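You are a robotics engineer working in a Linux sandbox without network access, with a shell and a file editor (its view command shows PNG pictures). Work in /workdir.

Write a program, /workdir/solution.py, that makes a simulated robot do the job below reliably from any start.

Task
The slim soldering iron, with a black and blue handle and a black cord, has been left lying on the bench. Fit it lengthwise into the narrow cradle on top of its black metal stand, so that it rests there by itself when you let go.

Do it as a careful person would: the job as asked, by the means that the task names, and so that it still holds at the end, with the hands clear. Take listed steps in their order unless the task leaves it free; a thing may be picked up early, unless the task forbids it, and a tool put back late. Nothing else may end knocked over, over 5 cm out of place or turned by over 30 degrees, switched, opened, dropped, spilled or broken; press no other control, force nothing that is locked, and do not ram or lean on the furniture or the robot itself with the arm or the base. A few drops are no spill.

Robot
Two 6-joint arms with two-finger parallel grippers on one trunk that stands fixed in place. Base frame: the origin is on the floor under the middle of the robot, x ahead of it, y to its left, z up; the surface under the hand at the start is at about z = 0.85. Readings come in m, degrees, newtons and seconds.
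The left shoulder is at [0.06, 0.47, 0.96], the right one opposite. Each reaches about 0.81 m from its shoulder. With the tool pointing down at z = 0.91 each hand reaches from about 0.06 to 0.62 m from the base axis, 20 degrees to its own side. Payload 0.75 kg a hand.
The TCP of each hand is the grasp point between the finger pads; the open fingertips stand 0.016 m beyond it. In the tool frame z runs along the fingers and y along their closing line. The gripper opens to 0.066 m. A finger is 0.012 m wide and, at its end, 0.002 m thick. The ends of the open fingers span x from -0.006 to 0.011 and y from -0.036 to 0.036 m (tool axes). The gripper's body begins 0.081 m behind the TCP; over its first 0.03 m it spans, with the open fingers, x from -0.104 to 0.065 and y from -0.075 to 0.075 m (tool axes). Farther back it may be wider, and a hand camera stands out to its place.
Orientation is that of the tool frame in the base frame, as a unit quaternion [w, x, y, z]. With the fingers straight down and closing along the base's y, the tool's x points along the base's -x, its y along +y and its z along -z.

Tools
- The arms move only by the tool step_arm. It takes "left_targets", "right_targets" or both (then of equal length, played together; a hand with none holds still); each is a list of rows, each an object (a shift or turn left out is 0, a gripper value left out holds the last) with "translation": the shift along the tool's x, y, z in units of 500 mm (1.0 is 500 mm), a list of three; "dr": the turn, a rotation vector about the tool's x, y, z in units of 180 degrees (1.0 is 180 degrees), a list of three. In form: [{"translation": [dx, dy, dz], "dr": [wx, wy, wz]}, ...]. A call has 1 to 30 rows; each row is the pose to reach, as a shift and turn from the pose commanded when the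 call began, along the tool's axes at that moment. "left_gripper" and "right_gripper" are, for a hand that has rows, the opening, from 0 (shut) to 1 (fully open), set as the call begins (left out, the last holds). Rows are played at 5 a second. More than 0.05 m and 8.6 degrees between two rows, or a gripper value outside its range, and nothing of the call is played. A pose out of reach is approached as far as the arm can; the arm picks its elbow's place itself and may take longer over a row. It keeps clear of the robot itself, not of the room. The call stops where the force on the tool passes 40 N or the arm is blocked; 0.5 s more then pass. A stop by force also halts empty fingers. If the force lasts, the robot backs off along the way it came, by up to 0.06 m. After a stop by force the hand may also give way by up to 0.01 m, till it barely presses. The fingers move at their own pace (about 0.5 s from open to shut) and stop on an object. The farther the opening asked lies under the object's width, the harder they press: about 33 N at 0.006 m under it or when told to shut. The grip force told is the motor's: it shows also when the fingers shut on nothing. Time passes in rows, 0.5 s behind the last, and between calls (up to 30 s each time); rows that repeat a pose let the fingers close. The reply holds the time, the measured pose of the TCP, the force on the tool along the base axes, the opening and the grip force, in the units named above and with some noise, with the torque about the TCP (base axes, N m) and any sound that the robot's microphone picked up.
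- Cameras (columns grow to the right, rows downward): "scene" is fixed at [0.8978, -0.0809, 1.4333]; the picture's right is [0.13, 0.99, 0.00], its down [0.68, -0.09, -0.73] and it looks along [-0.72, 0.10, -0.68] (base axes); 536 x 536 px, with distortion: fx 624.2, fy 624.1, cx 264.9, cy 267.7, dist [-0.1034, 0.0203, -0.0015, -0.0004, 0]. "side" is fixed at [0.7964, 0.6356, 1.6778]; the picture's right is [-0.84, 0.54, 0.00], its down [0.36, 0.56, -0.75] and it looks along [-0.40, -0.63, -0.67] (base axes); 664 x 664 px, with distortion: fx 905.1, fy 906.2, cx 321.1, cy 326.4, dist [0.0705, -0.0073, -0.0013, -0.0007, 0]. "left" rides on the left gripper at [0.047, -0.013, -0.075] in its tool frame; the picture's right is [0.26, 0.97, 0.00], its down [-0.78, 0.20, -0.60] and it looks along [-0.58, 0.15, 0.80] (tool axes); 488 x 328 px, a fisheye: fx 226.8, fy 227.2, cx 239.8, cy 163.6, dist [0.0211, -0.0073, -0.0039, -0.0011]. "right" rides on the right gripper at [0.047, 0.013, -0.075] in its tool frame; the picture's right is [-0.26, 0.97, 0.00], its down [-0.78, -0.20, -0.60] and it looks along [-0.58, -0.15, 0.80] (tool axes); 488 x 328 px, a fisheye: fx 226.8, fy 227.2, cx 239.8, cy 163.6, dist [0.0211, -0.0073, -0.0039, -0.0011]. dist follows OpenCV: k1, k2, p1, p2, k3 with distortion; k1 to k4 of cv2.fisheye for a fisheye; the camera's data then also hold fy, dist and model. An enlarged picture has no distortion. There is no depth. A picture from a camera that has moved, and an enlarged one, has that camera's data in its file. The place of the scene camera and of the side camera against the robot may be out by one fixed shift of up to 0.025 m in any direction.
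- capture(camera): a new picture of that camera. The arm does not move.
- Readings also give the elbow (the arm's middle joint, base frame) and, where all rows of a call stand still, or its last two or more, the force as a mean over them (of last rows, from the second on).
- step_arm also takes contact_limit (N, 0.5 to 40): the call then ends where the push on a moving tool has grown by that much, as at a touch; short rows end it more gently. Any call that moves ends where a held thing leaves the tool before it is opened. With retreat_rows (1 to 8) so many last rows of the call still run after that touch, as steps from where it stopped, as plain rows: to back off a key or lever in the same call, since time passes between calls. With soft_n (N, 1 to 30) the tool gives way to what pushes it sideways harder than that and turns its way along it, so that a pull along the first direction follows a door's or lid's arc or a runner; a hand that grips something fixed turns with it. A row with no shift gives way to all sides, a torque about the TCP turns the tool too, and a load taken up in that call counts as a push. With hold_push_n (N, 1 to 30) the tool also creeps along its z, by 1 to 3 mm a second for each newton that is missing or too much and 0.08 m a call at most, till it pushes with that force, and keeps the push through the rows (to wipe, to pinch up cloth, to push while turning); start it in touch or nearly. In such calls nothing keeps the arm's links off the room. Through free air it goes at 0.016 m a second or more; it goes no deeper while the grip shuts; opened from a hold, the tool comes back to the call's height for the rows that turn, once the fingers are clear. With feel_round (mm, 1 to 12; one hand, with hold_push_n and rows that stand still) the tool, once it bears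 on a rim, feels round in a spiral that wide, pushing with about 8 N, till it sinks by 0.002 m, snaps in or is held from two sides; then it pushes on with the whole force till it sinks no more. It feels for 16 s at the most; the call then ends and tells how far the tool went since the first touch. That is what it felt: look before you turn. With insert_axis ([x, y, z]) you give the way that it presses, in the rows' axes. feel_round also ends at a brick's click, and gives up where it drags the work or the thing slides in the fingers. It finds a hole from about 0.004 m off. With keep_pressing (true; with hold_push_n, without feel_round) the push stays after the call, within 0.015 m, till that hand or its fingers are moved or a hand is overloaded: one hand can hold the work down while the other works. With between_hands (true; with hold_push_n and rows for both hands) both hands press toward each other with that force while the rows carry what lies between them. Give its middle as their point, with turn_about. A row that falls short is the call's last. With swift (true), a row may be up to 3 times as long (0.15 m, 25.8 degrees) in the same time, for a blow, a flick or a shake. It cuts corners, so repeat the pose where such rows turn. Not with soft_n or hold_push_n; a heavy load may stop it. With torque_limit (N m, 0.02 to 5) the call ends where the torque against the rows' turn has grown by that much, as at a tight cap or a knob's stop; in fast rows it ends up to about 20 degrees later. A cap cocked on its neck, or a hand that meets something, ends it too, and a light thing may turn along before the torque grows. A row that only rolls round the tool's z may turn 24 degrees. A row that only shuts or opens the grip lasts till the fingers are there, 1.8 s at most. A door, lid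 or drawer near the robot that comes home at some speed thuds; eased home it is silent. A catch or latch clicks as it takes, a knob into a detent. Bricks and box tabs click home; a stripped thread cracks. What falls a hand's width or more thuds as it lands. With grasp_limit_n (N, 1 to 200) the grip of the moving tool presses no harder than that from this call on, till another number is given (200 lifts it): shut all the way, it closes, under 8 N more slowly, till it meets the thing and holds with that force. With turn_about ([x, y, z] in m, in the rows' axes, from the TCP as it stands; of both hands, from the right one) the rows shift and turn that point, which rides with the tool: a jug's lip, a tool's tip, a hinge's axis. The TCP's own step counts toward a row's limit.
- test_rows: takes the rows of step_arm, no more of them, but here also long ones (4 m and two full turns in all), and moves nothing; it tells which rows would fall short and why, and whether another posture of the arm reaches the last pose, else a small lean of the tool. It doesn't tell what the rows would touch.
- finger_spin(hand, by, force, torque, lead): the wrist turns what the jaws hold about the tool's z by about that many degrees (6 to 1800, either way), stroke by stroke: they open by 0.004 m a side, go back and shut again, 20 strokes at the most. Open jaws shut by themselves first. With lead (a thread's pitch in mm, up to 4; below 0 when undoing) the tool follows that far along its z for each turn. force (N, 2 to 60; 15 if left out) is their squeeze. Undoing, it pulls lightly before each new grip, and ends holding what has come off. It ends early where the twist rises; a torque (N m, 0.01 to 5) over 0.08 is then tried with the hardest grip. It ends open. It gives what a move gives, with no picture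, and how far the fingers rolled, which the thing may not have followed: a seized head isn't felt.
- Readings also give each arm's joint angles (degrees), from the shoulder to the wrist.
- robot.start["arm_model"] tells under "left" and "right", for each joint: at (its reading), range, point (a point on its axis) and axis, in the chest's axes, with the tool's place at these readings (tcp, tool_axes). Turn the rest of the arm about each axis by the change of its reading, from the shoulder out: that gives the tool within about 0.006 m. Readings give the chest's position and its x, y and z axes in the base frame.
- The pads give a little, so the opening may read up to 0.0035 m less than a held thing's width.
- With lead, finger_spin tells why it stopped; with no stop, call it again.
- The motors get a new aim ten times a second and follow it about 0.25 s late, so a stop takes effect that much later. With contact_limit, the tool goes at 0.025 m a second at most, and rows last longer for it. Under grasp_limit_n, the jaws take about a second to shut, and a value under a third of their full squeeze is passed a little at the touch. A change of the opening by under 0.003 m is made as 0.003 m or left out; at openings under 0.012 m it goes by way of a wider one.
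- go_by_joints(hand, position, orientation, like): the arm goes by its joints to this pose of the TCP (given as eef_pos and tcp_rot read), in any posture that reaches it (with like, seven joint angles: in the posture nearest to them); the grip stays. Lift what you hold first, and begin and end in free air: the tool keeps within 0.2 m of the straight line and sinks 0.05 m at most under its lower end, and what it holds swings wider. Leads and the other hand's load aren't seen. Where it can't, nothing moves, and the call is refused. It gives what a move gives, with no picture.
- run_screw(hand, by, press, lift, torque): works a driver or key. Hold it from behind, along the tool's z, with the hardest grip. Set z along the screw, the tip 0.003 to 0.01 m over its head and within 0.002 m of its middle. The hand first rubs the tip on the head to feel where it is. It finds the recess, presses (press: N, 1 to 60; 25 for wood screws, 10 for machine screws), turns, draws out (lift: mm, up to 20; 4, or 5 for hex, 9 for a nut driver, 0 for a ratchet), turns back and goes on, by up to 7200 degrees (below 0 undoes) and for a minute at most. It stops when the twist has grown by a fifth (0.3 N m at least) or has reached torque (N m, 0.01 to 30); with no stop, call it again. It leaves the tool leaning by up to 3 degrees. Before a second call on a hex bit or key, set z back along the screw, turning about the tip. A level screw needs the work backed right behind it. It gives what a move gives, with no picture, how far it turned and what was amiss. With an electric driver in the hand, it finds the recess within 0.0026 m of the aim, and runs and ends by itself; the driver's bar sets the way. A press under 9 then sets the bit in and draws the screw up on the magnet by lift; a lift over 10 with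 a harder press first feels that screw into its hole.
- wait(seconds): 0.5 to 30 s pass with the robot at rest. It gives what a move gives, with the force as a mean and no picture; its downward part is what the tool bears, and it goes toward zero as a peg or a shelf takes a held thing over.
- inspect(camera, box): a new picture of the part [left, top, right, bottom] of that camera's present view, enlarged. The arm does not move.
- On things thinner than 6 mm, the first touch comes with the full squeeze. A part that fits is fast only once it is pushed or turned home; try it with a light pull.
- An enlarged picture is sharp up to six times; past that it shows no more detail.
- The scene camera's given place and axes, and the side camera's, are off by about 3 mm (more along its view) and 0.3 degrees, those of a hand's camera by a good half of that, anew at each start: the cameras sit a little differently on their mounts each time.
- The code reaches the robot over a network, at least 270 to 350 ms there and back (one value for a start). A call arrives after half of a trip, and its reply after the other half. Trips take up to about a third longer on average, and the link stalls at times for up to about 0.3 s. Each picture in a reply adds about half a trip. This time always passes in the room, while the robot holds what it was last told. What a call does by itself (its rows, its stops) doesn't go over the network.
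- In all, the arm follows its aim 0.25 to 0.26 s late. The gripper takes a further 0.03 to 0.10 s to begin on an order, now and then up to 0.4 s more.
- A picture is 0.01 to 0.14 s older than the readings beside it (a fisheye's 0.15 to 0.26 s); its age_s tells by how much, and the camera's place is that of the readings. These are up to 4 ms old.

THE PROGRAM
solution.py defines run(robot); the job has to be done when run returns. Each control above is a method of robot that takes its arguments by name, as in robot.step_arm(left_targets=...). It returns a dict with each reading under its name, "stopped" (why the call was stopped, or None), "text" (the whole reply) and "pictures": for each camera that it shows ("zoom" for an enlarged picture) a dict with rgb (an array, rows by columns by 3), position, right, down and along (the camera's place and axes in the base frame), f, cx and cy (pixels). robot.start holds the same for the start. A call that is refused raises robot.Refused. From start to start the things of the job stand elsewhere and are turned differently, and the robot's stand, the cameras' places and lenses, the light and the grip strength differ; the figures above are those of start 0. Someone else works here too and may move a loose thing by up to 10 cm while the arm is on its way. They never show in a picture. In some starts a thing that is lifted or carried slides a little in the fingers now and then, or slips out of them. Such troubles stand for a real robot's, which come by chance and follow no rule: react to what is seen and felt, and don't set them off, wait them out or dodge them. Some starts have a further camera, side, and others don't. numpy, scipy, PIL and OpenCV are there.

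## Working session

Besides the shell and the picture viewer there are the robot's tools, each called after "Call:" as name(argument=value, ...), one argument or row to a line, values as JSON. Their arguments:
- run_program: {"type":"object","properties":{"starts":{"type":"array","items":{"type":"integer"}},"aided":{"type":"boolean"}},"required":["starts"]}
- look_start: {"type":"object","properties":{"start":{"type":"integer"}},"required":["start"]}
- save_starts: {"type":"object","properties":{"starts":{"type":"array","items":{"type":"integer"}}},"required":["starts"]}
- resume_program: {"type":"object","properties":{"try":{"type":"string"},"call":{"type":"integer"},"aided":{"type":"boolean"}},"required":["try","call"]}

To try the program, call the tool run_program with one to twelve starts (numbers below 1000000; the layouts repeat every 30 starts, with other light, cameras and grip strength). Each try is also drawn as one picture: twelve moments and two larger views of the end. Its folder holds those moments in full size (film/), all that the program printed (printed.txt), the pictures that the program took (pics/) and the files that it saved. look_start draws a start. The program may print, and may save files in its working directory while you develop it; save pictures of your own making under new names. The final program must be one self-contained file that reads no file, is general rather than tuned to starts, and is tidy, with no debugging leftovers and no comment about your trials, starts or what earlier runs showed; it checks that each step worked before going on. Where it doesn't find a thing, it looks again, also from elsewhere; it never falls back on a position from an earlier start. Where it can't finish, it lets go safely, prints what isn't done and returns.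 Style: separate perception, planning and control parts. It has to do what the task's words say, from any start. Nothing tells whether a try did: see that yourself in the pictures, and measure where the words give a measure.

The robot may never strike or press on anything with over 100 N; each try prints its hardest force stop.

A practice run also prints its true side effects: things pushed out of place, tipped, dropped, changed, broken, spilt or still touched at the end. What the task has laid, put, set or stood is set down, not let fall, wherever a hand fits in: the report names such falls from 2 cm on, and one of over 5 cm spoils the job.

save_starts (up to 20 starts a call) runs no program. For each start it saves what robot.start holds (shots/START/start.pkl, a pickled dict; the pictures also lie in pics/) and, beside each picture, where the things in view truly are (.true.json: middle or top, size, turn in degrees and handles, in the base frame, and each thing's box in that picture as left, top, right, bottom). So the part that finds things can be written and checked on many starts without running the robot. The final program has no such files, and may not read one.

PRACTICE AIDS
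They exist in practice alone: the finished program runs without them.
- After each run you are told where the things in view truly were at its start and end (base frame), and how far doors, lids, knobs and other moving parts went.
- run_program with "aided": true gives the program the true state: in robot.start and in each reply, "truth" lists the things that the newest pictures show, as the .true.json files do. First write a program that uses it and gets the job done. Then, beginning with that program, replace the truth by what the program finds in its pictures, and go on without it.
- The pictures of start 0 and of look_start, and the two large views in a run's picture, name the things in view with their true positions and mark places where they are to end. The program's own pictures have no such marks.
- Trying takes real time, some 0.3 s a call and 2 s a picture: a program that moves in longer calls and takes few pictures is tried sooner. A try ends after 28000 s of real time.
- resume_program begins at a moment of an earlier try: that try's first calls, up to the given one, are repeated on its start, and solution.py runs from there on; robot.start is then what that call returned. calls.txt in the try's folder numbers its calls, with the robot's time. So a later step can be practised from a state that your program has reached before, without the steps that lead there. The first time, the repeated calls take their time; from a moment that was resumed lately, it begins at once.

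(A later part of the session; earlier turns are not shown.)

```bash
cd /workdir && cat src/b_perception.py
```

```text
# ======================================================================================
# Perception
# ======================================================================================

def ramp(value, low, high):
    return np.clip((value - low) / (high - low), 0, 1)


def sample(image, pixels):
    pixels = pixels.astype(np.float32)
    return cv2.remap(image, pixels[..., 0], pixels[..., 1], cv2.INTER_LINEAR, borderMode=cv2.BORDER_REPLICATE)


class View:
    """One picture: its lens, its place on the body that carries it, and maps of the materials in it."""

    def __init__(self, camera, picture, carrier):
        self.camera, self.picture = camera, picture
        axes = np.column_stack([picture[name] for name in ("right", "down", "along")])
        self.mount = np.linalg.inv(carrier) @ pose(Rotation.from_matrix(axes).as_matrix(), picture["position"])
        self.height, self.width = picture["rgb"].shape[:2]
        colour = cv2.GaussianBlur(picture["rgb"].astype(np.float32), (0, 0), 0.8) + 8
        warmth = np.log(colour[..., 0] / colour[..., 2])
        green = np.log(colour[..., 1] / np.sqrt(colour[..., 0] * colour[..., 2]))
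        light = colour.max(2)
        wood = (warmth > 0.35) & (warmth < 1.2) & (green > 0) & (green < 0.25) & (light > 90)
        wood_warmth, wood_light = 0.65, 185.0
        if wood.mean() > 0.03:
            wood_warmth, wood_light = np.median(warmth[wood]), np.median(light[wood])
        warmth -= np.float32(np.clip(wood_warmth - 0.65, -0.15, 0.15))
        self.wood = wood
        self.tone = np.sqrt(colour / np.float32(wood_light))
        light /= np.float32(wood_light)
        dark = ramp(warmth * light, 0.27, 0.07) * ramp(warmth, -0.75, -0.3) * ramp(light, 0.95, 0.6)
        self.maps = {DARK: dark.astype(np.float32), BLUE: ramp(warmth, -0.25, -0.8).astype(np.float32)}

    def project(self, frame, points):
        """Pixels of base-frame points for the camera standing at frame."""
        lens = self.picture
        x, y, z = np.moveaxis((points - frame[:3, 3]) @ frame[:3, :3], -1, 0)
        if lens.get("model") == "fisheye":
            radius = np.maximum(np.hypot(x, y), 1e-9)
            angle = np.minimum(np.arctan2(radius, z), 1.5)
            scale = angle * np.polyval([*lens["dist"][::-1], 1], angle ** 2) / radius
            a, b = x * scale, y * scale
        else:
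            a, b = x / np.maximum(z, 1e-3), y / np.maximum(z, 1e-3)
            if lens.get("dist") is not None:
                k1, k2, p1, p2, k3 = lens["dist"]
                square = np.minimum(a * a + b * b, 1.5)
                scale = np.polyval([k3, k2, k1, 1], square)
                a, b = (a * scale + 2 * p1 * a * b + p2 * (square + 2 * a * a),
                        b * scale + 2 * p2 * a * b + p1 * (square + 2 * b * b))
        return np.stack([lens["f"] * a + lens["cx"], lens.get("fy", lens["f"]) * b + lens["cy"]], -1)

    def contains(self, pixels, margin=3):
        u, v = pixels[..., 0], pixels[..., 1]
        inside = (u > margin) & (v > margin) & (u < self.width - 1 - margin) & (v < self.height - 1 - margin)
        if self.picture.get("model") == "fisheye":
            inside &= np.hypot(u - self.picture["cx"], v - self.picture["cy"]) < self.picture["f"]
        return inside


def first_hits(eye, rays, bodies):
    """Distance, material and surface normal of what each ray meets first; bodies are (frame, solids)."""
    distance, material = np.full(len(rays), np.inf), np.full(len(rays), BENCH)
    normal = np.zeros((len(rays), 3))
    for frame, solids in bodies:
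        local_eye, local_rays = (eye - frame[:3, 3]) @ frame[:3, :3], rays @ frame[:3, :3]
        for solid in solids:
            reach, face = solid.hit(local_eye, local_rays)
            nearer = reach < distance
            distance[nearer], material[nearer] = reach[nearer], solid.material
            normal[nearer] = face[nearer] @ frame[:3, :3].T
    return distance, material, normal


class Outline:
    """The edge points of a thing that a view should show.

    Each normal points away from the blue or dark side; kind is that side's material, or STEEL
    for an edge that shows only as some change of tone.
    """

    def __init__(self, view, camera, shape, frame, bodies):
        eye = camera[:3, 3]
        points, tangents = shape.edges((eye - frame[:3, 3]) @ frame[:3, :3])
        points, tangents = apply(frame, points), tangents @ frame[:3, :3].T
        distance = np.linalg.norm(points - eye, axis=1)
        across = np.cross(unit(points - eye), tangents)
        keep = np.linalg.norm(across, axis=1) > 0.3
        across = unit(across)
        (far_a, a, face_a), (far_b, b, face_b) = (
            first_hits(eye, unit(points + side * 0.45 * MM * across - eye), bodies) for side in (-1, 1))
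        keep &= np.abs(np.minimum(far_a, far_b) - distance) < 3.5 * MM
        keep &= (a != ROBOT) & (b != ROBOT)
        jump = np.abs(np.minimum(far_a, 9) - np.minimum(far_b, 9)) > 4 * MM
        keep &= (a != b) | jump | ((face_a * face_b).sum(1) < 0.3)
        kind = np.where((a == BLUE) != (b == BLUE), BLUE, np.where((a == DARK) != (b == DARK), DARK, STEEL))
        across[(kind != STEEL) & (b == kind)] *= -1
        pixels = view.project(camera, points)
        keep &= view.contains(pixels)
        run = unit(view.project(camera, points + 0.1 * MM * tangents) - pixels)
        normals = np.c_[run[:, 1], -run[:, 0]]
        density = ((view.project(camera, points + 0.1 * MM * across) - pixels) * normals).sum(1) / (0.1 * MM)
        normals *= np.sign(density)[:, None]
        self.points, self.across, self.kind = points[keep], across[keep], kind[keep]
        self.pixels, self.normals, self.density = pixels[keep], normals[keep], np.abs(density[keep])


def step_maps(maps, valid, gap):
    """For each material and each of 16 directions: how clearly the material ends at a pixel."""
    result = {}
    for material, image in maps.items():
        image = cv2.GaussianBlur(image, (0, 0), gap / 2)
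        size = image.shape[::-1]
        for index in range(8):
            dx, dy = gap * np.cos(index * np.pi / 8), gap * np.sin(index * np.pi / 8)
            step = (cv2.warpAffine(image, np.float32([[1, 0, dx], [0, 1, dy]]), size) -
                    cv2.warpAffine(image, np.float32([[1, 0, -dx], [0, 1, -dy]]), size)) * valid
            result[material, index], result[material, index + 8] = np.clip(step, 0, 0.7), np.clip(-step, 0, 0.7)
    return result


def match_scores(steps, pixels, normals, kinds, size):
    """Mean step strength under an outline for each of its shifts (0 <= shift < size)."""
    total = np.zeros(size[::-1], np.float32)
    bins = np.round(np.arctan2(normals[:, 1], normals[:, 0]) / (np.pi / 8)).astype(int) % 16
    for (u, v), index, kind in zip(np.round(pixels).astype(int), bins, kinds):
        total += steps[kind, index][v:v + size[1], u:u + size[0]]
    return total / (0.7 * max(len(pixels), 1))


def robot_mask(view, camera, bodies):
    """1 where the picture is free of the hands, else 0."""
    mask = np.ones((view.height, view.width), np.float32)
    share = np.linspace(0, 1, 7)[:, None, None, None]
    for frame, solids in bodies:
        for solid in solids:
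            if solid.material == ROBOT:
                corners = apply(frame, solid.corners)
                points = (corners[:, None] * share + corners[None] * (1 - share)).reshape(-1, 3)
                points = points[unit(points - camera[:3, 3]) @ camera[:3, 2] > 0.3]
                if len(points) > 30:
                    hull = cv2.convexHull(np.clip(view.project(camera, points), -3000, 3000).astype(np.int32))
                    cv2.fillConvexPoly(mask, hull, 0)
    return cv2.erode(mask, np.ones((3, 3)))


def search_outline(view, outline, mask, reach, swing):
    """Slide, turn and scale an outline over the picture; gives its best score and offsets along the normals."""
    clear = np.flatnonzero(outline.kind != STEEL)
    if len(clear) < 25:
        return 0.0, None
    clear = clear[::max(1, len(clear) // 110)]
    cell = max(1.0, np.median(outline.density) * 0.8 * MM)
    span = int(reach * np.median(outline.density) / cell) + 2
    centre = outline.pixels[clear].mean(0)
    spread = (outline.pixels - centre) / cell
    half = int(1.15 * np.linalg.norm(spread[clear], axis=1).max()) + 2
    axis = np.arange(-half - span, half + span + 1) * cell
    grid = np.stack(np.meshgrid(axis, axis), -1) + centre
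    maps = {kind: sample(cv2.GaussianBlur(image, (0, 0), cell / 2), grid) for kind, image in view.maps.items()}
    steps = step_maps(maps, sample(mask, grid) * view.contains(grid).astype(np.float32), 1.6)
    angles = np.linspace(-swing, swing, 2 * int(np.ceil(swing / (2 * DEG))) + 1)
    scales = (0.88, 0.92, 0.96, 1, 1.04, 1.08, 1.13) if view.camera in HANDS else (0.98, 1, 1.02)
    best = (0.0, None)
    for angle, scale in itertools.product(angles, scales):
        spin = turn(UP * angle)[:2, :2]
        placed = scale * spread @ spin.T
        scores = match_scores(steps, placed[clear] + half, outline.normals[clear] @ spin.T,
                              outline.kind[clear], (2 * span + 1, 2 * span + 1))
        _, score, _, place = cv2.minMaxLoc(scores)
        if score > best[0]:
            moved = centre + (placed + np.array(place) - span) * cell - outline.pixels
            best = (score, (moved * outline.normals).sum(1))
    return best


def measure_edges(view, outline, reach):
    """Find each edge along its normal; gives the offsets in pixels and how clear each edge is (0 to 1)."""
    limit = np.maximum(reach * outline.density, 1.5)[:, None]
    count = int(2 * min(limit.max(), 20)) + 4
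    offsets = np.arange(-count, count + 1) / 2
    line = outline.pixels[:, None] + offsets[:, None] * outline.normals[:, None]
    run = (outline.normals[:, ::-1] * [1, -1] * np.maximum(0.5 * MM * outline.density, 0.6)[:, None])[:, None]

    def profile(image):
        return sum(sample(image, line + k * run) for k in (-1, 0, 1)) / 3

    contrast = np.linalg.norm(np.gradient(profile(view.tone), axis=1), axis=2) * 2
    score = contrast.copy()
    clarity = ramp(contrast, 0.012, 0.07) * 0.5
    span = int(np.clip(1.5 * MM * np.median(outline.density), 4, 8))
    for kind, image in view.maps.items():
        rows = outline.kind == kind
        share = np.pad(profile(image)[rows], ((0, 0), (span, span)), mode="edge")
        drop = np.clip(share[:, :-2 * span] - share[:, 2 * span:], 0, 1)
        score[rows], clarity[rows] = np.sqrt(drop) * contrast[rows], ramp(drop, 0.05, 0.45)
    peak = np.zeros(score.shape, bool)
    peak[:, 1:-1] = (score[:, 1:-1] > score[:, :-2]) & (score[:, 1:-1] >= score[:, 2:])
    merit = peak * score * (1 - 0.6 * (offsets / limit) ** 2) * (np.abs(offsets) <= limit)
    rows, best = np.arange(len(score)), np.clip(merit.argmax(1), 1, 2 * count - 1)
    before, at, after = (score[rows, best + k] for k in (-1, 0, 1))
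    fraction = np.clip(0.5 * (after - before) / np.maximum(2 * at - before - after, 1e-9), -0.5, 0.5)
    return offsets[best] + fraction / 2, clarity[rows, best] * (merit[rows, best] > 0)


class Prior:
    """Where a frame is expected, in the base frame or a parent's.

    The deviations of shift and turn hold at the frame's origin along the parent's axes, or in the frame about.
    """

    def __init__(self, expected, shift, spin, parent=None, about=None):
        self.expected, self.parent = expected, parent
        self.about = pose(np.eye(3), expected[:3, 3]) if about is None else about
        self.deviation = np.r_[np.broadcast_to(shift, 3), np.broadcast_to(spin, 3)]


def carried(lever):
    """Turns the step of a frame into that of a frame fixed to it at the end of a lever."""
    matrix = np.eye(6)
    matrix[:3, 3:] = np.cross(lever, np.eye(3))
    return matrix


class Fit:
    """Joint estimate of the frames of things, hands and fixed cameras from the edges in some views.

    searches: (view, name of a thing, how far and by what angle it may be off).
    priors: name -> Prior, parents first.  openings: hand -> finger opening.
    """
    STAGES = (3.0 * MM, 2.2 * MM, 1.5 * MM, 1.0 * MM, 0.8 * MM, 0.8 * MM)
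    SLACK = np.array([0.2 * MM, 0.2 * MM, 0.006, 0.12 * MM])   # a view's own bias: shift, size, edge width
    HELD_SLACK = SLACK * [1, 1, 6, 1]                          # little of a held thing shows to the hand
    ENOUGH = 0.5                    # share of an outline that a view has to show to be used
    SURE = 1.0                      # quality from which a match is taken for the thing

    def __init__(self, searches, priors, openings):
        self.priors, self.frames = priors, {}
        for name, prior in priors.items():
            self.frames[name] = self.frames.get(prior.parent, np.eye(4)) @ prior.expected
        self.grippers = {hand: gripper_solids(opening) for hand, opening in openings.items()}
        self.support, self.detail = {}, {}
        rough = {}
        for view, name, reach, swing in searches:
            outline = self.outline(view, name)
            mask = robot_mask(view, self.camera(view), self.bodies(view))
            score, offsets = search_outline(view, outline, mask, reach, swing)
            if score > 0.3:
                rough[view, name] = (outline, offsets, (outline.kind != STEEL) / (3 * MM) ** 2)
        self.pairs = list(rough)
        start = self.frames
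        while True:
            self.frames = start
            self.solve([rough[pair] for pair in self.pairs], 4, None)
            self.refine()
            worst = min(self.pairs, key=self.support.get, default=None)
            if worst is None or self.support[worst] >= self.ENOUGH:
                break
            self.pairs.remove(worst)

    def camera(self, view):
        return self.frames[view.camera] @ view.mount

    def bodies(self, view):
        things = [(self.frames[name], SHAPES[name].solids) for name in SHAPES if name in self.frames]
        return things + [(self.frames[hand], solids[:4] if hand == view.camera else solids)
                         for hand, solids in self.grippers.items()]

    def outline(self, view, name):
        return Outline(view, self.camera(view), SHAPES[name], self.frames[name], self.bodies(view))

    def refine(self):
        for reach in self.STAGES:
            edges = []
            for view, name in self.pairs:
                outline = self.outline(view, name)
                offsets, clarity = measure_edges(view, outline, reach) if len(outline.kind) else np.zeros((2, 0))
                noise = np.hypot(0.25 * MM, 0.4 / outline.density)
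                edges.append((outline, offsets, clarity / noise ** 2))
                close = (clarity > 0.3) & (np.abs(offsets) < np.maximum(0.6 * MM * outline.density, 1.0))
                clear = outline.kind != STEEL
                self.support[view, name] = close[clear].sum() / max(clear.sum(), 30)
                self.detail[view, name] = close[~clear].sum() / max((~clear).sum(), 30)
< truncated lines 289-328 >
... (view.camera, -1)):
                    lever = points - self.frames[moved][:3, 3]
                    rows[:, self.slots[moved]] = sign * np.c_[slope, np.cross(lever, slope)]
                rows[:, own] = np.c_[outline.normals, (slope * (points - points.mean(0))).sum(1), outline.kind != STEEL]
                gap = (offsets + ((outline.pixels - pixels) * outline.normals).sum(1)) / outline.density
                gap -= rows[:, own] @ bias[k]
                if scale is not None:
                    weight = weight / (1 + (gap / np.maximum(scale, 0.5 / outline.density)) ** 2)
                matrix += rows.T @ (rows * weight[:, None])
                vector += rows.T @ (gap * weight)
            step = np.linalg.solve(matrix, vector)
            self.frames = {name: nudged(self.frames[name], step[self.slots[name]]) for name in names}
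            bias += step[6 * len(names):].reshape(-1, 4)
        self.covariance = np.linalg.inv(matrix)

    def cameras_showing(self, name):
        return {view.camera for view, thing in self.pairs if thing == name}

    def quality(self, name, camera=None):
        """How well the thing matches in its best view, or in that camera's (0 to 2)."""
        return max((self.support[view, thing] + self.detail[view, thing] for view, thing in self.pairs
                    if thing == name and camera in (None, view.camera)), default=0.0)

    def relative(self, name, other):
        return np.linalg.inv(self.frames[other]) @ self.frames[name]

    def doubt(self, name, other, frame):
        """Deviations, at a frame's origin and along its axes, of where one body lies against the other."""
        rows = np.zeros((3, len(self.covariance)))
        for moved, sign in ((name, 1), (other, -1)):
            rows[:, self.slots[moved]] = sign * frame[:3, :3].T @ carried((frame - self.frames[moved])[:3, 3])[:3]
        return np.sqrt(np.diag(rows @ self.covariance @ rows.T))


SEARCH_AREA = ((0.2, 0.85), (-0.6, 0.6))


def find_candidates(view, carrier, name, count):
    """Search a top view of the bench for a thing; gives the best few (score, frame), best first."""
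    cell, pad = 2.2 * MM, 70
    shape, camera = SHAPES[name], carrier @ view.mount
    height = Iron.LYING_HEIGHT if name == "iron" else 0.0
    level = BENCH_Z + 8 * MM
    xs, ys = (np.arange(low - pad * cell, high + pad * cell, cell) for low, high in SEARCH_AREA)
    grid = np.stack([*np.meshgrid(xs, ys), np.full((len(ys), len(xs)), level)], -1)
    pixels = view.project(camera, grid)
    valid = view.contains(pixels) & ((grid - camera[:3, 3]) @ camera[:3, 2] > 0)
    steps = step_maps({kind: sample(image, pixels) for kind, image in view.maps.items()}, valid.astype(np.float32), 1.2)
    size = (len(xs) - 2 * pad, len(ys) - 2 * pad)
    centre = np.array([np.mean(SEARCH_AREA[0]), np.mean(SEARCH_AREA[1]), level])
    eye = centre + 0.8 * unit(camera[:3, 3] - centre)
    template_camera = pose(Rotation.align_vectors([centre - eye], [UP])[0].as_matrix(), eye)
    found = []
    for yaw in np.arange(0, 360, 4) * DEG:
        frame = flat_pose(centre[0], centre[1], BENCH_Z + height, yaw)
        outline = Outline(view, template_camera, shape, frame, [(frame, shape.solids)])
        use = np.flatnonzero((outline.kind != STEEL) & (outline.points[:, 2] < BENCH_Z + 20 * MM))
        use = use[::max(1, len(use) // 60)]
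        flat, beside = (eye + (points - eye) * ((level - eye[2]) / (points[:, 2:] - eye[2]))
                        for points in (outline.points[use], outline.points[use] + MM * outline.across[use]))
        run = np.cross(outline.points[use] - eye, outline.across[use])
        normals = np.cross(run, outline.points[use] - eye)[:, :2]
        normals *= np.sign((normals * (beside - flat)[:, :2]).sum(1))[:, None]
        scores = match_scores(steps, (flat - centre)[:, :2] / cell + pad, normals, outline.kind[use], size)
        for _ in range(2):
            _, score, _, (u, v) = cv2.minMaxLoc(scores)
            found.append((score, flat_pose(xs[pad + u], ys[pad + v], BENCH_Z + height, yaw)))
            cv2.circle(scores, (u, v), 20, 0, -1)
    best = []
    for score, frame in sorted(found, key=lambda item: -item[0]):
        if len(best) < count and all(np.linalg.norm(frame[:3, 3] - other[:3, 3]) > 0.02 or
                                     abs(wrap(heading(frame) - heading(other))) > 25 * DEG for _, other in best):
            best.append((score, frame))
    return best


def pinch_frame(held):
    """Where the fingers pinch the iron, in the tool frame: x along the iron, z toward the hand."""
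    frame = axis_frame(held, -UP)
    return shifted(frame, -frame[0, 3] / max(abs(frame[0, 0]), 0.3) * np.sign(frame[0, 0]) * frame[:3, 0])


def slipped(held):
    """Frames, in the tool frame, that the iron may have slid or swung to between the fingers."""
    pinch = pinch_frame(held)
    slid = [shifted(held, held[:3, 0] * along * MM) for along in (-24, -12, 12, 24)]
    return slid + [pinch @ pose(turn([0, angle * DEG, 0]), [0, 0, 0]) @ np.linalg.inv(pinch) @ held
                   for angle in (-40, -26, -13, 13, 26, 40)]


class Eyes:
    """Keeps the frames of the things and corrects those of the fixed cameras and the hands.

    All frames refer to the fixed cameras, levelled on the bench; what these are out against the
    robot becomes part of each hand's error.
    """
    PIVOT = pose(np.eye(3), [np.mean(SEARCH_AREA[0]), np.mean(SEARCH_AREA[1]), BENCH_Z])

    def __init__(self, robot, arms):
        self.robot, self.arms = robot, arms
        pictures = robot.start["pictures"]
        self.overviews = {name: View(name, pictures[name], self.PIVOT) for name in FIXED_CAMERAS if name in pictures}
        self.cameras = {name: self.PIVOT for name in self.overviews}
        self.levelled = set()
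        self.things = {}

    def view(self, camera, region=None):
        carrier = self.arms[camera].reading if camera in HANDS else self.PIVOT
        if region is None:
            return View(camera, self.robot.capture(camera=camera)["pictures"][camera], carrier)
        return View(camera, self.robot.inspect(camera=camera, box=region)["pictures"]["zoom"], carrier)

    def close_up(self, camera, centre, radius):
        """An enlarged view of a ball from a fixed camera, or None where the camera does not cover it."""
        whole = self.overviews[camera]
        frame = self.cameras[camera] @ whole.mount
        pixel = whole.project(frame, centre[None])[0]
        size = min(whole.width, whole.height)
        half = int(np.clip(radius * whole.picture["f"] / np.linalg.norm(centre - frame[:3, 3]), size / 12, size / 2))
        if not whole.contains(pixel, margin=-half / 3):
            return None
        u, v = np.clip(pixel, half, [whole.width - half, whole.height - half]).astype(int).tolist()
        return self.view(camera, [u - half, v - half, u + half, v + half])

    def priors(self, things):
        """Priors of the cameras and the hands, followed by the given ones of the things."""
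        priors = {name: Prior(frame, *((1 * MM, 0.1 * DEG) if name in self.levelled else (15 * MM, 0.3 * DEG)))
                  for name, frame in self.cameras.items()}
        priors.update({hand: Prior(arm.frame, *arm.doubt()) for hand, arm in self.arms.items()})
        return {**priors, **things}

    def resting(self, name, frame, shift):
        """The prior of a thing that is not held."""
        if name == "stand":
            return Prior(flat_pose(*frame[:2, 3], BENCH_Z, heading(frame)), [shift, shift, 0.3 * MM],
                         np.array([0.15, 0.15, 6]) * DEG)
        if "stand" in self.things and gap_to_stand(apply(frame, IRON_AXIS), self.things["stand"]).min() < 15 * MM:
            return Prior(frame, shift, 6 * DEG)
        level = flat_pose(*frame[:2, 3], BENCH_Z + Iron.LYING_HEIGHT, heading(frame))
        return Prior(level @ pose(turn([0, 2 * DEG, 0]), [0, 0, 0]), [shift, shift, 1.5 * MM], np.array([3, 3, 8]) * DEG)

    @staticmethod
    def gripped(arm, held, depth_doubt):
        """The prior of the iron between the fingers: it may slide along itself and pivot about the pads."""
        return Prior(held, [4 * MM, 1.5 * MM, depth_doubt], np.array([6, 6, 1.5]) * DEG, arm.hand, pinch_frame(held))

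    def fit(self, searches, things):
        return Fit(searches, self.priors(things), {hand: arm.opening for hand, arm in self.arms.items()})

    def find(self, name, view):
        """Search a whole view for a thing and check the candidates up close; True if it was found."""
        carrier = self.arms[view.camera].frame if view.camera in HANDS else self.cameras[view.camera]
        candidates = [frame for score, frame in find_candidates(view, carrier, name, 6) if score > 0.3]
        shape = SHAPES[name]
        others = {other: self.resting(other, frame, 1 * MM) for other, frame in self.things.items()
                  if name == "iron" and other == "stand"}
        for _ in range(3):
            if not candidates:
                break
            centre = apply(candidates[0], shape.MIDDLE)
            near = [np.linalg.norm(apply(frame, shape.MIDDLE) - centre) < 0.06 for frame in candidates]
            close = view if view.camera in HANDS else self.close_up(view.camera, centre, shape.RADIUS + 0.035)
            fits = [self.fit([(close, name, 15 * MM, 6 * DEG)], {**others, name: self.resting(name, frame, 0.03)})
                    for frame in itertools.compress(candidates, near) if close is not None]
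            best = max(fits, key=lambda fit: fit.quality(name), default=None)
            if best is not None and best.quality(name) > Fit.SURE:
                self.things[name] = best.frames[name]
                if view.camera in self.cameras and view.camera not in self.levelled:
                    self.cameras[view.camera] = best.frames[view.camera]
                    self.levelled.add(view.camera)
                return True
            candidates = [frame for frame, tried in zip(candidates, near) if not tried]
        return False

    def refresh_overviews(self):
        self.overviews = {camera: self.view(camera) for camera in self.overviews}

    def find_from_fixed_cameras(self, name):
        self.refresh_overviews()
        return any(self.find(name, view) for view in self.overviews.values())

    def align_cameras(self):
        """Make the fixed cameras agree on both things."""
        self.levelled = set()
        searches = []
        for camera, (name, frame) in itertools.product(self.cameras, self.things.items()):
            view = self.close_up(camera, apply(frame, SHAPES[name].MIDDLE), SHAPES[name].RADIUS + 0.03)
            if view is not None:
                searches.append((view, name, 30 * MM, 2 * DEG))
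        fit = self.fit(searches, {name: self.resting(name, frame, 0.01) for name, frame in self.things.items()})
        for view, name in fit.pairs:
            self.cameras[view.camera], self.things[name] = fit.frames[view.camera], fit.frames[name]
            self.levelled.add(view.camera)

    def look(self, names, arm=None):
        """Measure the named things, and the hand against them, near where they are believed to be."""
        held = arm is not None and arm.held is not None
        if held:
            self.things["iron"] = arm.frame @ arm.held
        searches = self.searches(names, arm)
        things = {name: self.resting(name, frame, 6 * MM) for name, frame in self.things.items()}
        if held:
            things["iron"] = self.gripped(arm, arm.held, np.hypot(arm.depth_doubt, 0.4 * MM))
        fit = self.fit(searches, things)
        if held and (arm.hand not in fit.cameras_showing("iron") or fit.quality("iron", arm.hand) < Fit.SURE):
            own = [search for search in searches if search[0].camera == arm.hand]
            trials = [self.fit(own, {**things, "iron": self.gripped(arm, guess, 3 * MM)}) for guess in slipped(arm.held)]
            best = max([fit] + trials, key=lambda trial: trial.quality("iron", arm.hand))
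            fit = self.fit(searches, {**things, "iron": self.gripped(arm, best.relative("iron", arm.hand), 3 * MM)})
        for name in names:
            if fit.cameras_showing(name):
                self.things[name] = fit.frames[name]
        if arm is not None:
            placed = [name for name in names if arm.hand in fit.cameras_showing(name) and not (held and name == "iron")]
            if placed or held and len(fit.cameras_showing("iron")) > 1:
                arm.correct(fit.frames[arm.hand])
                for other in self.arms.values():
                    other.borrow_error(arm)
            if held and fit.cameras_showing("iron"):
                arm.held = fit.relative("iron", arm.hand)
                arm.depth_doubt = fit.doubt("iron", arm.hand, fit.frames[arm.hand] @ pinch_frame(arm.held))[2]
                self.things["iron"] = arm.frame @ arm.held
        return fit

    def searches(self, names, arm):
        """Take pictures of the named things; gives what to search for in each, and how widely."""
        held = arm is not None and arm.held is not None
        ends = np.vstack([apply(self.things[name], SHAPES[name].MIDDLE + side * np.array([0.08, 0, 0]))
                          for name in names for side in (-1, 1)])
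        centre = (ends.min(0) + ends.max(0)) / 2
        radius = np.linalg.norm(ends - centre, axis=1).max() + 0.02
        shift, spin = (0.0, 0.0) if arm is None else arm.doubt()
        searches = []
        for camera in self.cameras:
            view = self.close_up(camera, centre, radius)
            for name in names if view is not None else ():
                loose = held and name == "iron"
                searches.append((view, name, 15 * MM + 2 * shift * loose, 4 * DEG + 2 * spin * loose))
        if arm is not None:
            view = self.view(arm.hand)
            for name in names:
                loose = not (held and name == "iron")
                searches.append((view, name, 10 * MM + (2 * shift + 0.2 * spin) * loose, 4 * DEG + spin * loose))
        return searches

    def bare_bench(self):
        """A test for points: is the bench there bare wood, apart from thin things such as the iron and its cord?"""
        cell = 4 * MM
        xs, ys = (np.arange(low, high, cell) for low, high in SEARCH_AREA)
        grid = np.stack([*np.meshgrid(xs, ys), np.full((len(ys), len(xs)), BENCH_Z)], -1)
        wood = np.zeros(grid.shape[:2], bool)
        for camera, view in self.overviews.items():
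            pixels = view.project(self.cameras[camera] @ view.mount, grid)
            wood |= view.contains(pixels) & (sample(view.wood.astype(np.float32), pixels) > 0.5)
        wood = cv2.morphologyEx(wood.astype(np.uint8), cv2.MORPH_CLOSE, np.ones((9, 9)))

        def is_bare(points):
            cells = (points[..., :2] - [xs[0], ys[0]]) / cell
            u, v = np.clip(cells, 0, [len(xs) - 1, len(ys) - 1]).astype(int).T
            return wood[v, u] > 0
        return is_bare
```

```bash
cd /workdir && cat src/c_planning.py
```

```text
# ======================================================================================
# Planning
# ======================================================================================

class Kinematics:
    """Reach and wrist roll of an arm with a shoulder, an elbow and a ball wrist."""

    def __init__(self, start, hand):
        model = start["arm_model"][hand]
        points, axes = np.array(model["point"]), np.array(model["axis"])
        self.movable = axes.any(1)
        self.joints = list(itertools.compress(zip(np.array(model["at"]) * DEG, points, unit(axes)), self.movable))
        self.ranges = np.array(model["range"])[self.movable] * DEG
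        self.tool_at_rest = pose(Rotation.from_matrix(np.transpose(model["tool_axes"])).as_matrix(), model["tcp"])
        shoulder, elbow, wrist = points[1], points[3], points[5]
        self.shoulder = np.array(start["chest position"]) + shoulder @ np.array(start["chest axes"])
        self.upper, self.fore = np.linalg.norm(elbow - shoulder), np.linalg.norm(wrist - elbow)
        self.tool = np.linalg.norm(model["tcp"] - wrist)

    def posture(self, tools):
        """For tool frames: the elbow's bend (0 when stretched or out of reach), the wrist's bend and its roll."""
        line = tools[..., :3, 3] - self.tool * tools[..., :3, 2] - self.shoulder
        cosine = ((line ** 2).sum(-1) - self.upper ** 2 - self.fore ** 2) / (2 * self.upper * self.fore)
        bend = np.arccos(np.clip(cosine, -1, 1))
        slope = np.arcsin(unit(line)[..., 2]) - np.arctan2(self.upper * np.sin(bend), self.fore + self.upper * np.cos(bend))
        forearm = unit(line * [1, 1, 0]) * np.cos(slope)[..., None] + UP * np.sin(slope)[..., None]
        x, y, z = np.moveaxis(np.einsum("...i,...ij->...j", forearm, tools[..., :3, :3]), -1, 0)
        return bend, np.arccos(np.clip(z, -1, 1)), np.arctan2(y, -x)

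    def within_reach(self, tool):
        """The tool frame, drawn toward the shoulder on the level if the elbow would be all but stretched."""
        line = tool[:3, 3] - self.tool * tool[:3, 2] - self.shoulder
        longest = (self.upper + self.fore) * np.cos(5 * DEG)
        excess = np.linalg.norm(line[:2]) - np.sqrt(max(longest ** 2 - line[2] ** 2, 0))
        return shifted(tool, -max(excess, 0) * unit(line * [1, 1, 0]))

    def allows(self, angles):
        return np.abs(angles - np.clip(angles, *self.ranges.T)).max() < 1.5 * DEG

    def forward(self, angles):
        """The tool's frame at these joint angles, and its shift and turn for a turn of each joint."""
        chain, axes, points = np.eye(4), [], []
        for angle, (rest, point, axis) in zip(angles, self.joints):
            axes.append(chain[:3, :3] @ axis)
            points.append(apply(chain, point))
            spin = turn(axis * (angle - rest))
            chain = chain @ pose(spin, point - spin @ point)
        tool = chain @ self.tool_at_rest
        return tool, np.c_[np.cross(axes, tool[:3, 3] - points), axes].T

    def solve(self, angles, step, free):
        """Angles that move the tool by step with the free joints alone, and the part of step that is left."""
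        weights = np.repeat([1 / MM, 0.5 / DEG], 3)
        goal = nudged(self.forward(angles)[0], step)
        for _ in range(4):
            tool, jacobian = self.forward(angles)
            rows = jacobian * weights[:, None] * free
            angles = angles + np.linalg.solve(rows.T @ rows + 10 * np.eye(6), rows.T @ (step_between(tool, goal) * weights))
        return angles, step_between(self.forward(angles)[0], goal)

    def bearing(self, point):
        return np.arctan2(point[1] - self.shoulder[1], point[0] - self.shoulder[0])


FACINGS = np.array([1, -1])                     # hand camera toward the tip, toward the cord
PITCHES = np.arange(-40, 41, 4) * DEG           # positive: the fingers slant toward the cord
ROLLS = np.arange(-35, 36, 5) * DEG             # about the iron's axis
NEAR_OPENING = 28 * MM                          # of the fingers while they stand beside the iron
HAND_POINTS = np.vstack([box(*(np.linspace(*side, 2 + np.ptp(side) // 20) for side in (xs, ys)), zs[:1])
                         for xs, ys, zs in HAND_BOXES[:3]]) * MM
FINGER_POINTS = np.array([(x * (6 + 0.27 * back), y * out, 16 - back) for back in (0, 7, 14, 21, 30, 42, 60)
                          for x in (-1, 0, 1) for y in (-1, 1) for out in (7, 16.5 + 0.31 * back)]) * MM


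def shortfall(value, enough, scale):
    return (np.maximum(enough - value, 0) / scale) ** 2


def cradle_station(pitch):
    """Where on the iron's axis to pinch so that fingers of that slant fit between the forks."""
    return -1.5 * MM - 10.4 * MM * np.tan(pitch)


def grasp_frames(facing, pitch, roll, station, depth):
    """Tool frames in the iron's frame, with the fingertips depth beyond its axis; the arguments broadcast."""
    facing, pitch, roll, station, depth = np.broadcast_arrays(facing, pitch, roll, station, depth)
    angles = np.stack([roll, np.pi + pitch, np.where(facing > 0, np.pi, 0.0)], -1)
    frames = np.tile(np.eye(4), (*pitch.shape, 1, 1))
    frames[..., :3, :3] = Rotation.from_euler("XYZ", angles.reshape(-1, 3)).as_matrix().reshape(*pitch.shape, 3, 3)
    frames[..., :3, 3] = frames[..., :3, 2] * (depth - FINGERTIP)[..., None]
    frames[..., 0, 3] += station
    return frames


def bench_depth(pitch, roll):
    """How far beyond the axis of a lying iron the shut fingertips get before one meets the bench."""
    room = Iron.LYING_HEIGHT - 8 * MM * np.abs(np.sin(roll)) - 5 * MM * np.abs(np.sin(pitch)) * np.cos(roll)
    return room / (np.cos(pitch) * np.cos(roll))


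def above_bench(tool):
    """The tool frame, raised if need be till the shut fingertips just meet the bench."""
    tips = apply(tool, np.array(box((-6, 8), (-9, 9), (FINGERTIP / MM,))) * MM)
    return shifted(tool, max(0.0, BENCH_Z - tips[:, 2].min()) * UP)


def all_grasps(stations):
    """Grasps by facing, pitch and roll; stations holds the place on the axis for each pitch."""
    pitches = PITCHES[:, None]
    return grasp_frames(FACINGS[:, None, None], pitches, ROLLS, stations[:, None], bench_depth(pitches, ROLLS))


def cradle_frame(stand, height=0.0):
    return shifted(stand, UP * (Stand.AXIS_HEIGHT + height))


def cord_safe_turn(start, end):
    """The turn between two headings of the iron that never swings its cord toward the robot."""
    return wrap(heading(end) + np.pi) - wrap(heading(start) + np.pi)


class Site:
    """The iron at one place, and how awkward each of some grasps (last index: roll) is there."""

    def __init__(self, iron, stand, grasps):
        self.iron, self.tools = iron, axis_frame(iron) @ grasps
        self.raised = iron[2, 3] > BENCH_Z + 25 * MM
        body, fingers = (points @ np.swapaxes(self.tools[..., :3, :3], -1, -2) + self.tools[..., None, :3, 3]
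                         for points in (HAND_POINTS, FINGER_POINTS))
        body_room = np.minimum(gap_to_stand(body, stand), body[..., 2] - BENCH_Z - 15 * MM).min(-1)
        finger_room = gap_to_stand(fingers, stand).min(-1)
        cost = shortfall(body_room, 22 * MM, 12 * MM) + shortfall(finger_room, 9 * MM, 4.5 * MM)
        cost += (ROLLS / ((30 if self.raised else 16) * DEG)) ** 2
        self.cost = np.where((body_room > 5 * MM) & (finger_room > 1.5 * MM), cost, np.inf)

    def postures(self, arm, margin=1.0):
        """The cost of each grasp for that arm, and the roll of its last joint; margin 0 allows the very limits."""
        tools = self.tools.copy()
        tools[..., :3, :3] = turn(-arm.error[3:]) @ tools[..., :3, :3]
        tools[..., :3, 3] += UP * (25 if self.raised else 12) * MM - arm.error[:3]
        bend, wrist_bend, wrist = arm.kinematics.posture(tools)
        usable = bend > (5 + margin * (29 if self.raised else 12)) * DEG
        usable &= wrist_bend < arm.kinematics.ranges[4, 1] - (2 + margin * 6) * DEG
        usable &= np.abs(wrist) < arm.kinematics.ranges[5, 1] - (3 + margin * 8) * DEG
        return np.where(usable, self.cost + shortfall(bend, 46 * DEG, 17 * DEG), np.inf), wrist


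def wrist_allows(arm, start, end, start_wrist, end_wrist):
    """Whether the last joint stays in its range while the iron goes from one frame to the other."""
    swing = arm.kinematics.bearing(end[:3, 3]) - arm.kinematics.bearing(start[:3, 3])
    return np.abs(start_wrist + swing - cord_safe_turn(start, end) - end_wrist) < np.pi


class Move:
    """One hand takes the iron with a grasp and puts it at goal, or into the cradle if goal is None."""

    def __init__(self, arm, start, end):
        costs, wrists, rolls = [], [], []
        for site in (start, end):
            cost, wrist = site.postures(arm)
            rolls.append(cost.argmin(-1))
            costs.append(cost.min(-1))
            wrists.append(np.take_along_axis(wrist, rolls[-1][..., None], -1)[..., 0])
        cost = sum(costs) + (PITCHES / (45 * DEG)) ** 2 + (FACINGS[:, None] < 0) * (1.0 if end.raised else 0.2)
        cost[~wrist_allows(arm, start.iron, end.iron, *wrists)] = np.inf
        best = np.unravel_index(cost.argmin(), cost.shape)
        self.arm, self.cost, self.goal = arm, cost[best], None if end.raised else end.iron
        self.grasp = np.linalg.inv(axis_frame(start.iron)) @ start.tools[best][rolls[0][best]]
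        self.kind = (arm.hand, self.goal is None)


def parking_spots(stand, is_bare):
    """Frames for the iron on bare bench near the stand, from where its cord runs off clear of the stand."""
    footprint = np.vstack([IRON_AXIS + [0, y, 0] for y in (-0.02, 0, 0.02)])
    cord_run = np.outer(np.linspace(0, 0.2, 11), [1, 0, 0])
    for dx, dy, yaw in itertools.product(np.arange(-0.06, 0.13, 0.03), np.arange(-0.03, 0.19, 0.035),
                                         np.arange(135, 316, 22.5) * DEG):
        spot = flat_pose(stand[0, 3] + dx, stand[1, 3] + dy, BENCH_Z + Iron.LYING_HEIGHT, yaw)
        points, cord = apply(spot, footprint), apply(spot, [Iron.TAIL - 0.03, 0, 0]) + cord_run
        if (cord[0, 0] > stand[0, 3] - 0.05 and is_bare(points).mean() > 0.97
                and gap_to_stand(np.vstack([points, cord]), stand).min() > 20 * MM):
            yield spot


def plan_move(arms, iron, stand, is_bare, attempts):
    """The next move: straight into the cradle, or first to a spot from where that goes better.

    attempts counts the moves of each kind made so far; what has not done the job gets dearer.
    """
    crowded = gap_to_stand(apply(iron, IRON_AXIS), stand).min() < 30 * MM
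    cradle_grasps = [all_grasps(cradle_station(PITCHES) + shift * MM) for shift in ((0, -4, 4) if crowded else (0,))]
    seats = [Site(cradle_frame(stand), stand, grasps) for grasps in cradle_grasps]
    moves = [Move(arm, Site(iron, stand, grasps), seat) for grasps, seat in zip(cradle_grasps, seats) for arm in arms]
    options = [(move.cost + attempts[move.kind], move) for move in moves]
    if min(cost for cost, _ in options) > 2.0:
        carry_grasps = [all_grasps(np.full(len(PITCHES), x * MM)) for x in ((-22, -40, -4, 14) if crowded else (-22,))]
        starts = [Site(iron, stand, grasps) for grasps in carry_grasps]
        for spot in parking_spots(stand, is_bare):
            parked = Site(spot, stand, cradle_grasps[0])
            after = {arm: Move(arm, parked, seats[0]).cost for arm in arms}
            detour = 1.0 + np.linalg.norm(spot[:3, 3] - iron[:3, 3]) / 0.4 + abs(cord_safe_turn(iron, spot)) / 10
            for arm in arms:
                rest = detour + min(cost + (second is arm) for second, cost in after.items())
                if rest < min(cost for cost, _ in options):
                    moves = [Move(arm, start, Site(spot, stand, grasps)) for start, grasps in zip(starts, carry_grasps)]
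                    options += [(0.5 * move.cost + rest + attempts[move.kind], move) for move in moves]
    cost, move = min(options, key=lambda option: option[0])
    return move if np.isfinite(cost) else None


def plan_release(arm, goals, stand):
    """The best of the goals for the held iron and the tool frame that puts it there, or None if none will do."""
    iron, wrist_now = arm.frame @ arm.held, arm.kinematics.posture(arm.reading)[2]
    grasp = np.linalg.inv(axis_frame(arm.held, -UP))
    grasps = np.array([pose(turn([roll, 0, 0]), [0, 0, 0]) @ grasp for roll in ROLLS])
    best = (np.inf, None)
    for goal, extra in goals:
        site = Site(goal, stand, grasps)
        cost, wrist = site.postures(arm, margin=0)
        cost = np.where(wrist_allows(arm, iron, goal, wrist_now, wrist), cost + extra, np.inf)
        if cost.min() < best[0]:
            best = (cost.min(), (goal, site.tools[cost.argmin()]))
    return best[1]


def cradle_goals(stand):
    """The seat, and at some cost places a little along it that may leave the fingers more room."""
    return [(shifted(cradle_frame(stand), stand[:3, 0] * along * MM), (along / 2.5) ** 2) for along in range(-2, 3)]


def plan_path(arm, end, stand):
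    """Tool frames from where the hand is to end, high enough for hand and iron to clear bench and stand.

    Lean and roll change evenly, and the last joint stays inside its range.
    """
    start, down = arm.frame, np.diag([1.0, -1.0, -1.0])
    leans, spins = [], []
    for frame in (start, end):
        lean = Rotation.align_vectors([frame[:3, 2]], [-UP])[0]
        leans.append(lean.as_rotvec())
        spins.append(heading(lean.inv().as_matrix() @ frame[:3, :3]))
    wrists = [arm.kinematics.posture(frame)[2] for frame in (start, end)]
    rough = wrists[0] - wrists[1] + wrap(arm.kinematics.bearing(end[:3, 3]) - arm.kinematics.bearing(start[:3, 3]))
    spin = rough + wrap(spins[1] - spins[0] - rough)
    points = np.vstack([HAND_POINTS, FINGER_POINTS] + ([] if arm.held is None else [apply(arm.held, IRON_AXIS)]))
    count = 1 + int(max(np.linalg.norm(end[:3, 3] - start[:3, 3]) / 0.01,
                        (abs(spin) + np.linalg.norm(leans[1] - leans[0])) / (3 * DEG)))
    shares = np.linspace(0, 1, count + 1)
    frames = [pose(turn(leans[0] + share * (leans[1] - leans[0])) @ turn(UP * (spins[0] + share * spin)) @ down,
                   start[:3, 3] + share * (end[:3, 3] - start[:3, 3])) for share in shares]
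    rises = np.zeros(len(frames))
    for k, frame in enumerate(frames):
        placed = apply(frame, points)
        rises[k] = max(0.0, BENCH_Z + 62 * MM - placed[:, 2].min())
        while stand is not None and gap_to_stand(placed + UP * rises[k], stand).min() < 28 * MM:
            rises[k] += 2 * MM
    steps = np.abs(np.subtract.outer(np.arange(len(frames)), np.arange(len(frames))))
    rises = (rises - 6 * MM * steps).max(1)
    return [shifted(frame, UP * rise) for frame, rise in zip(frames, rises)] + [end]
```

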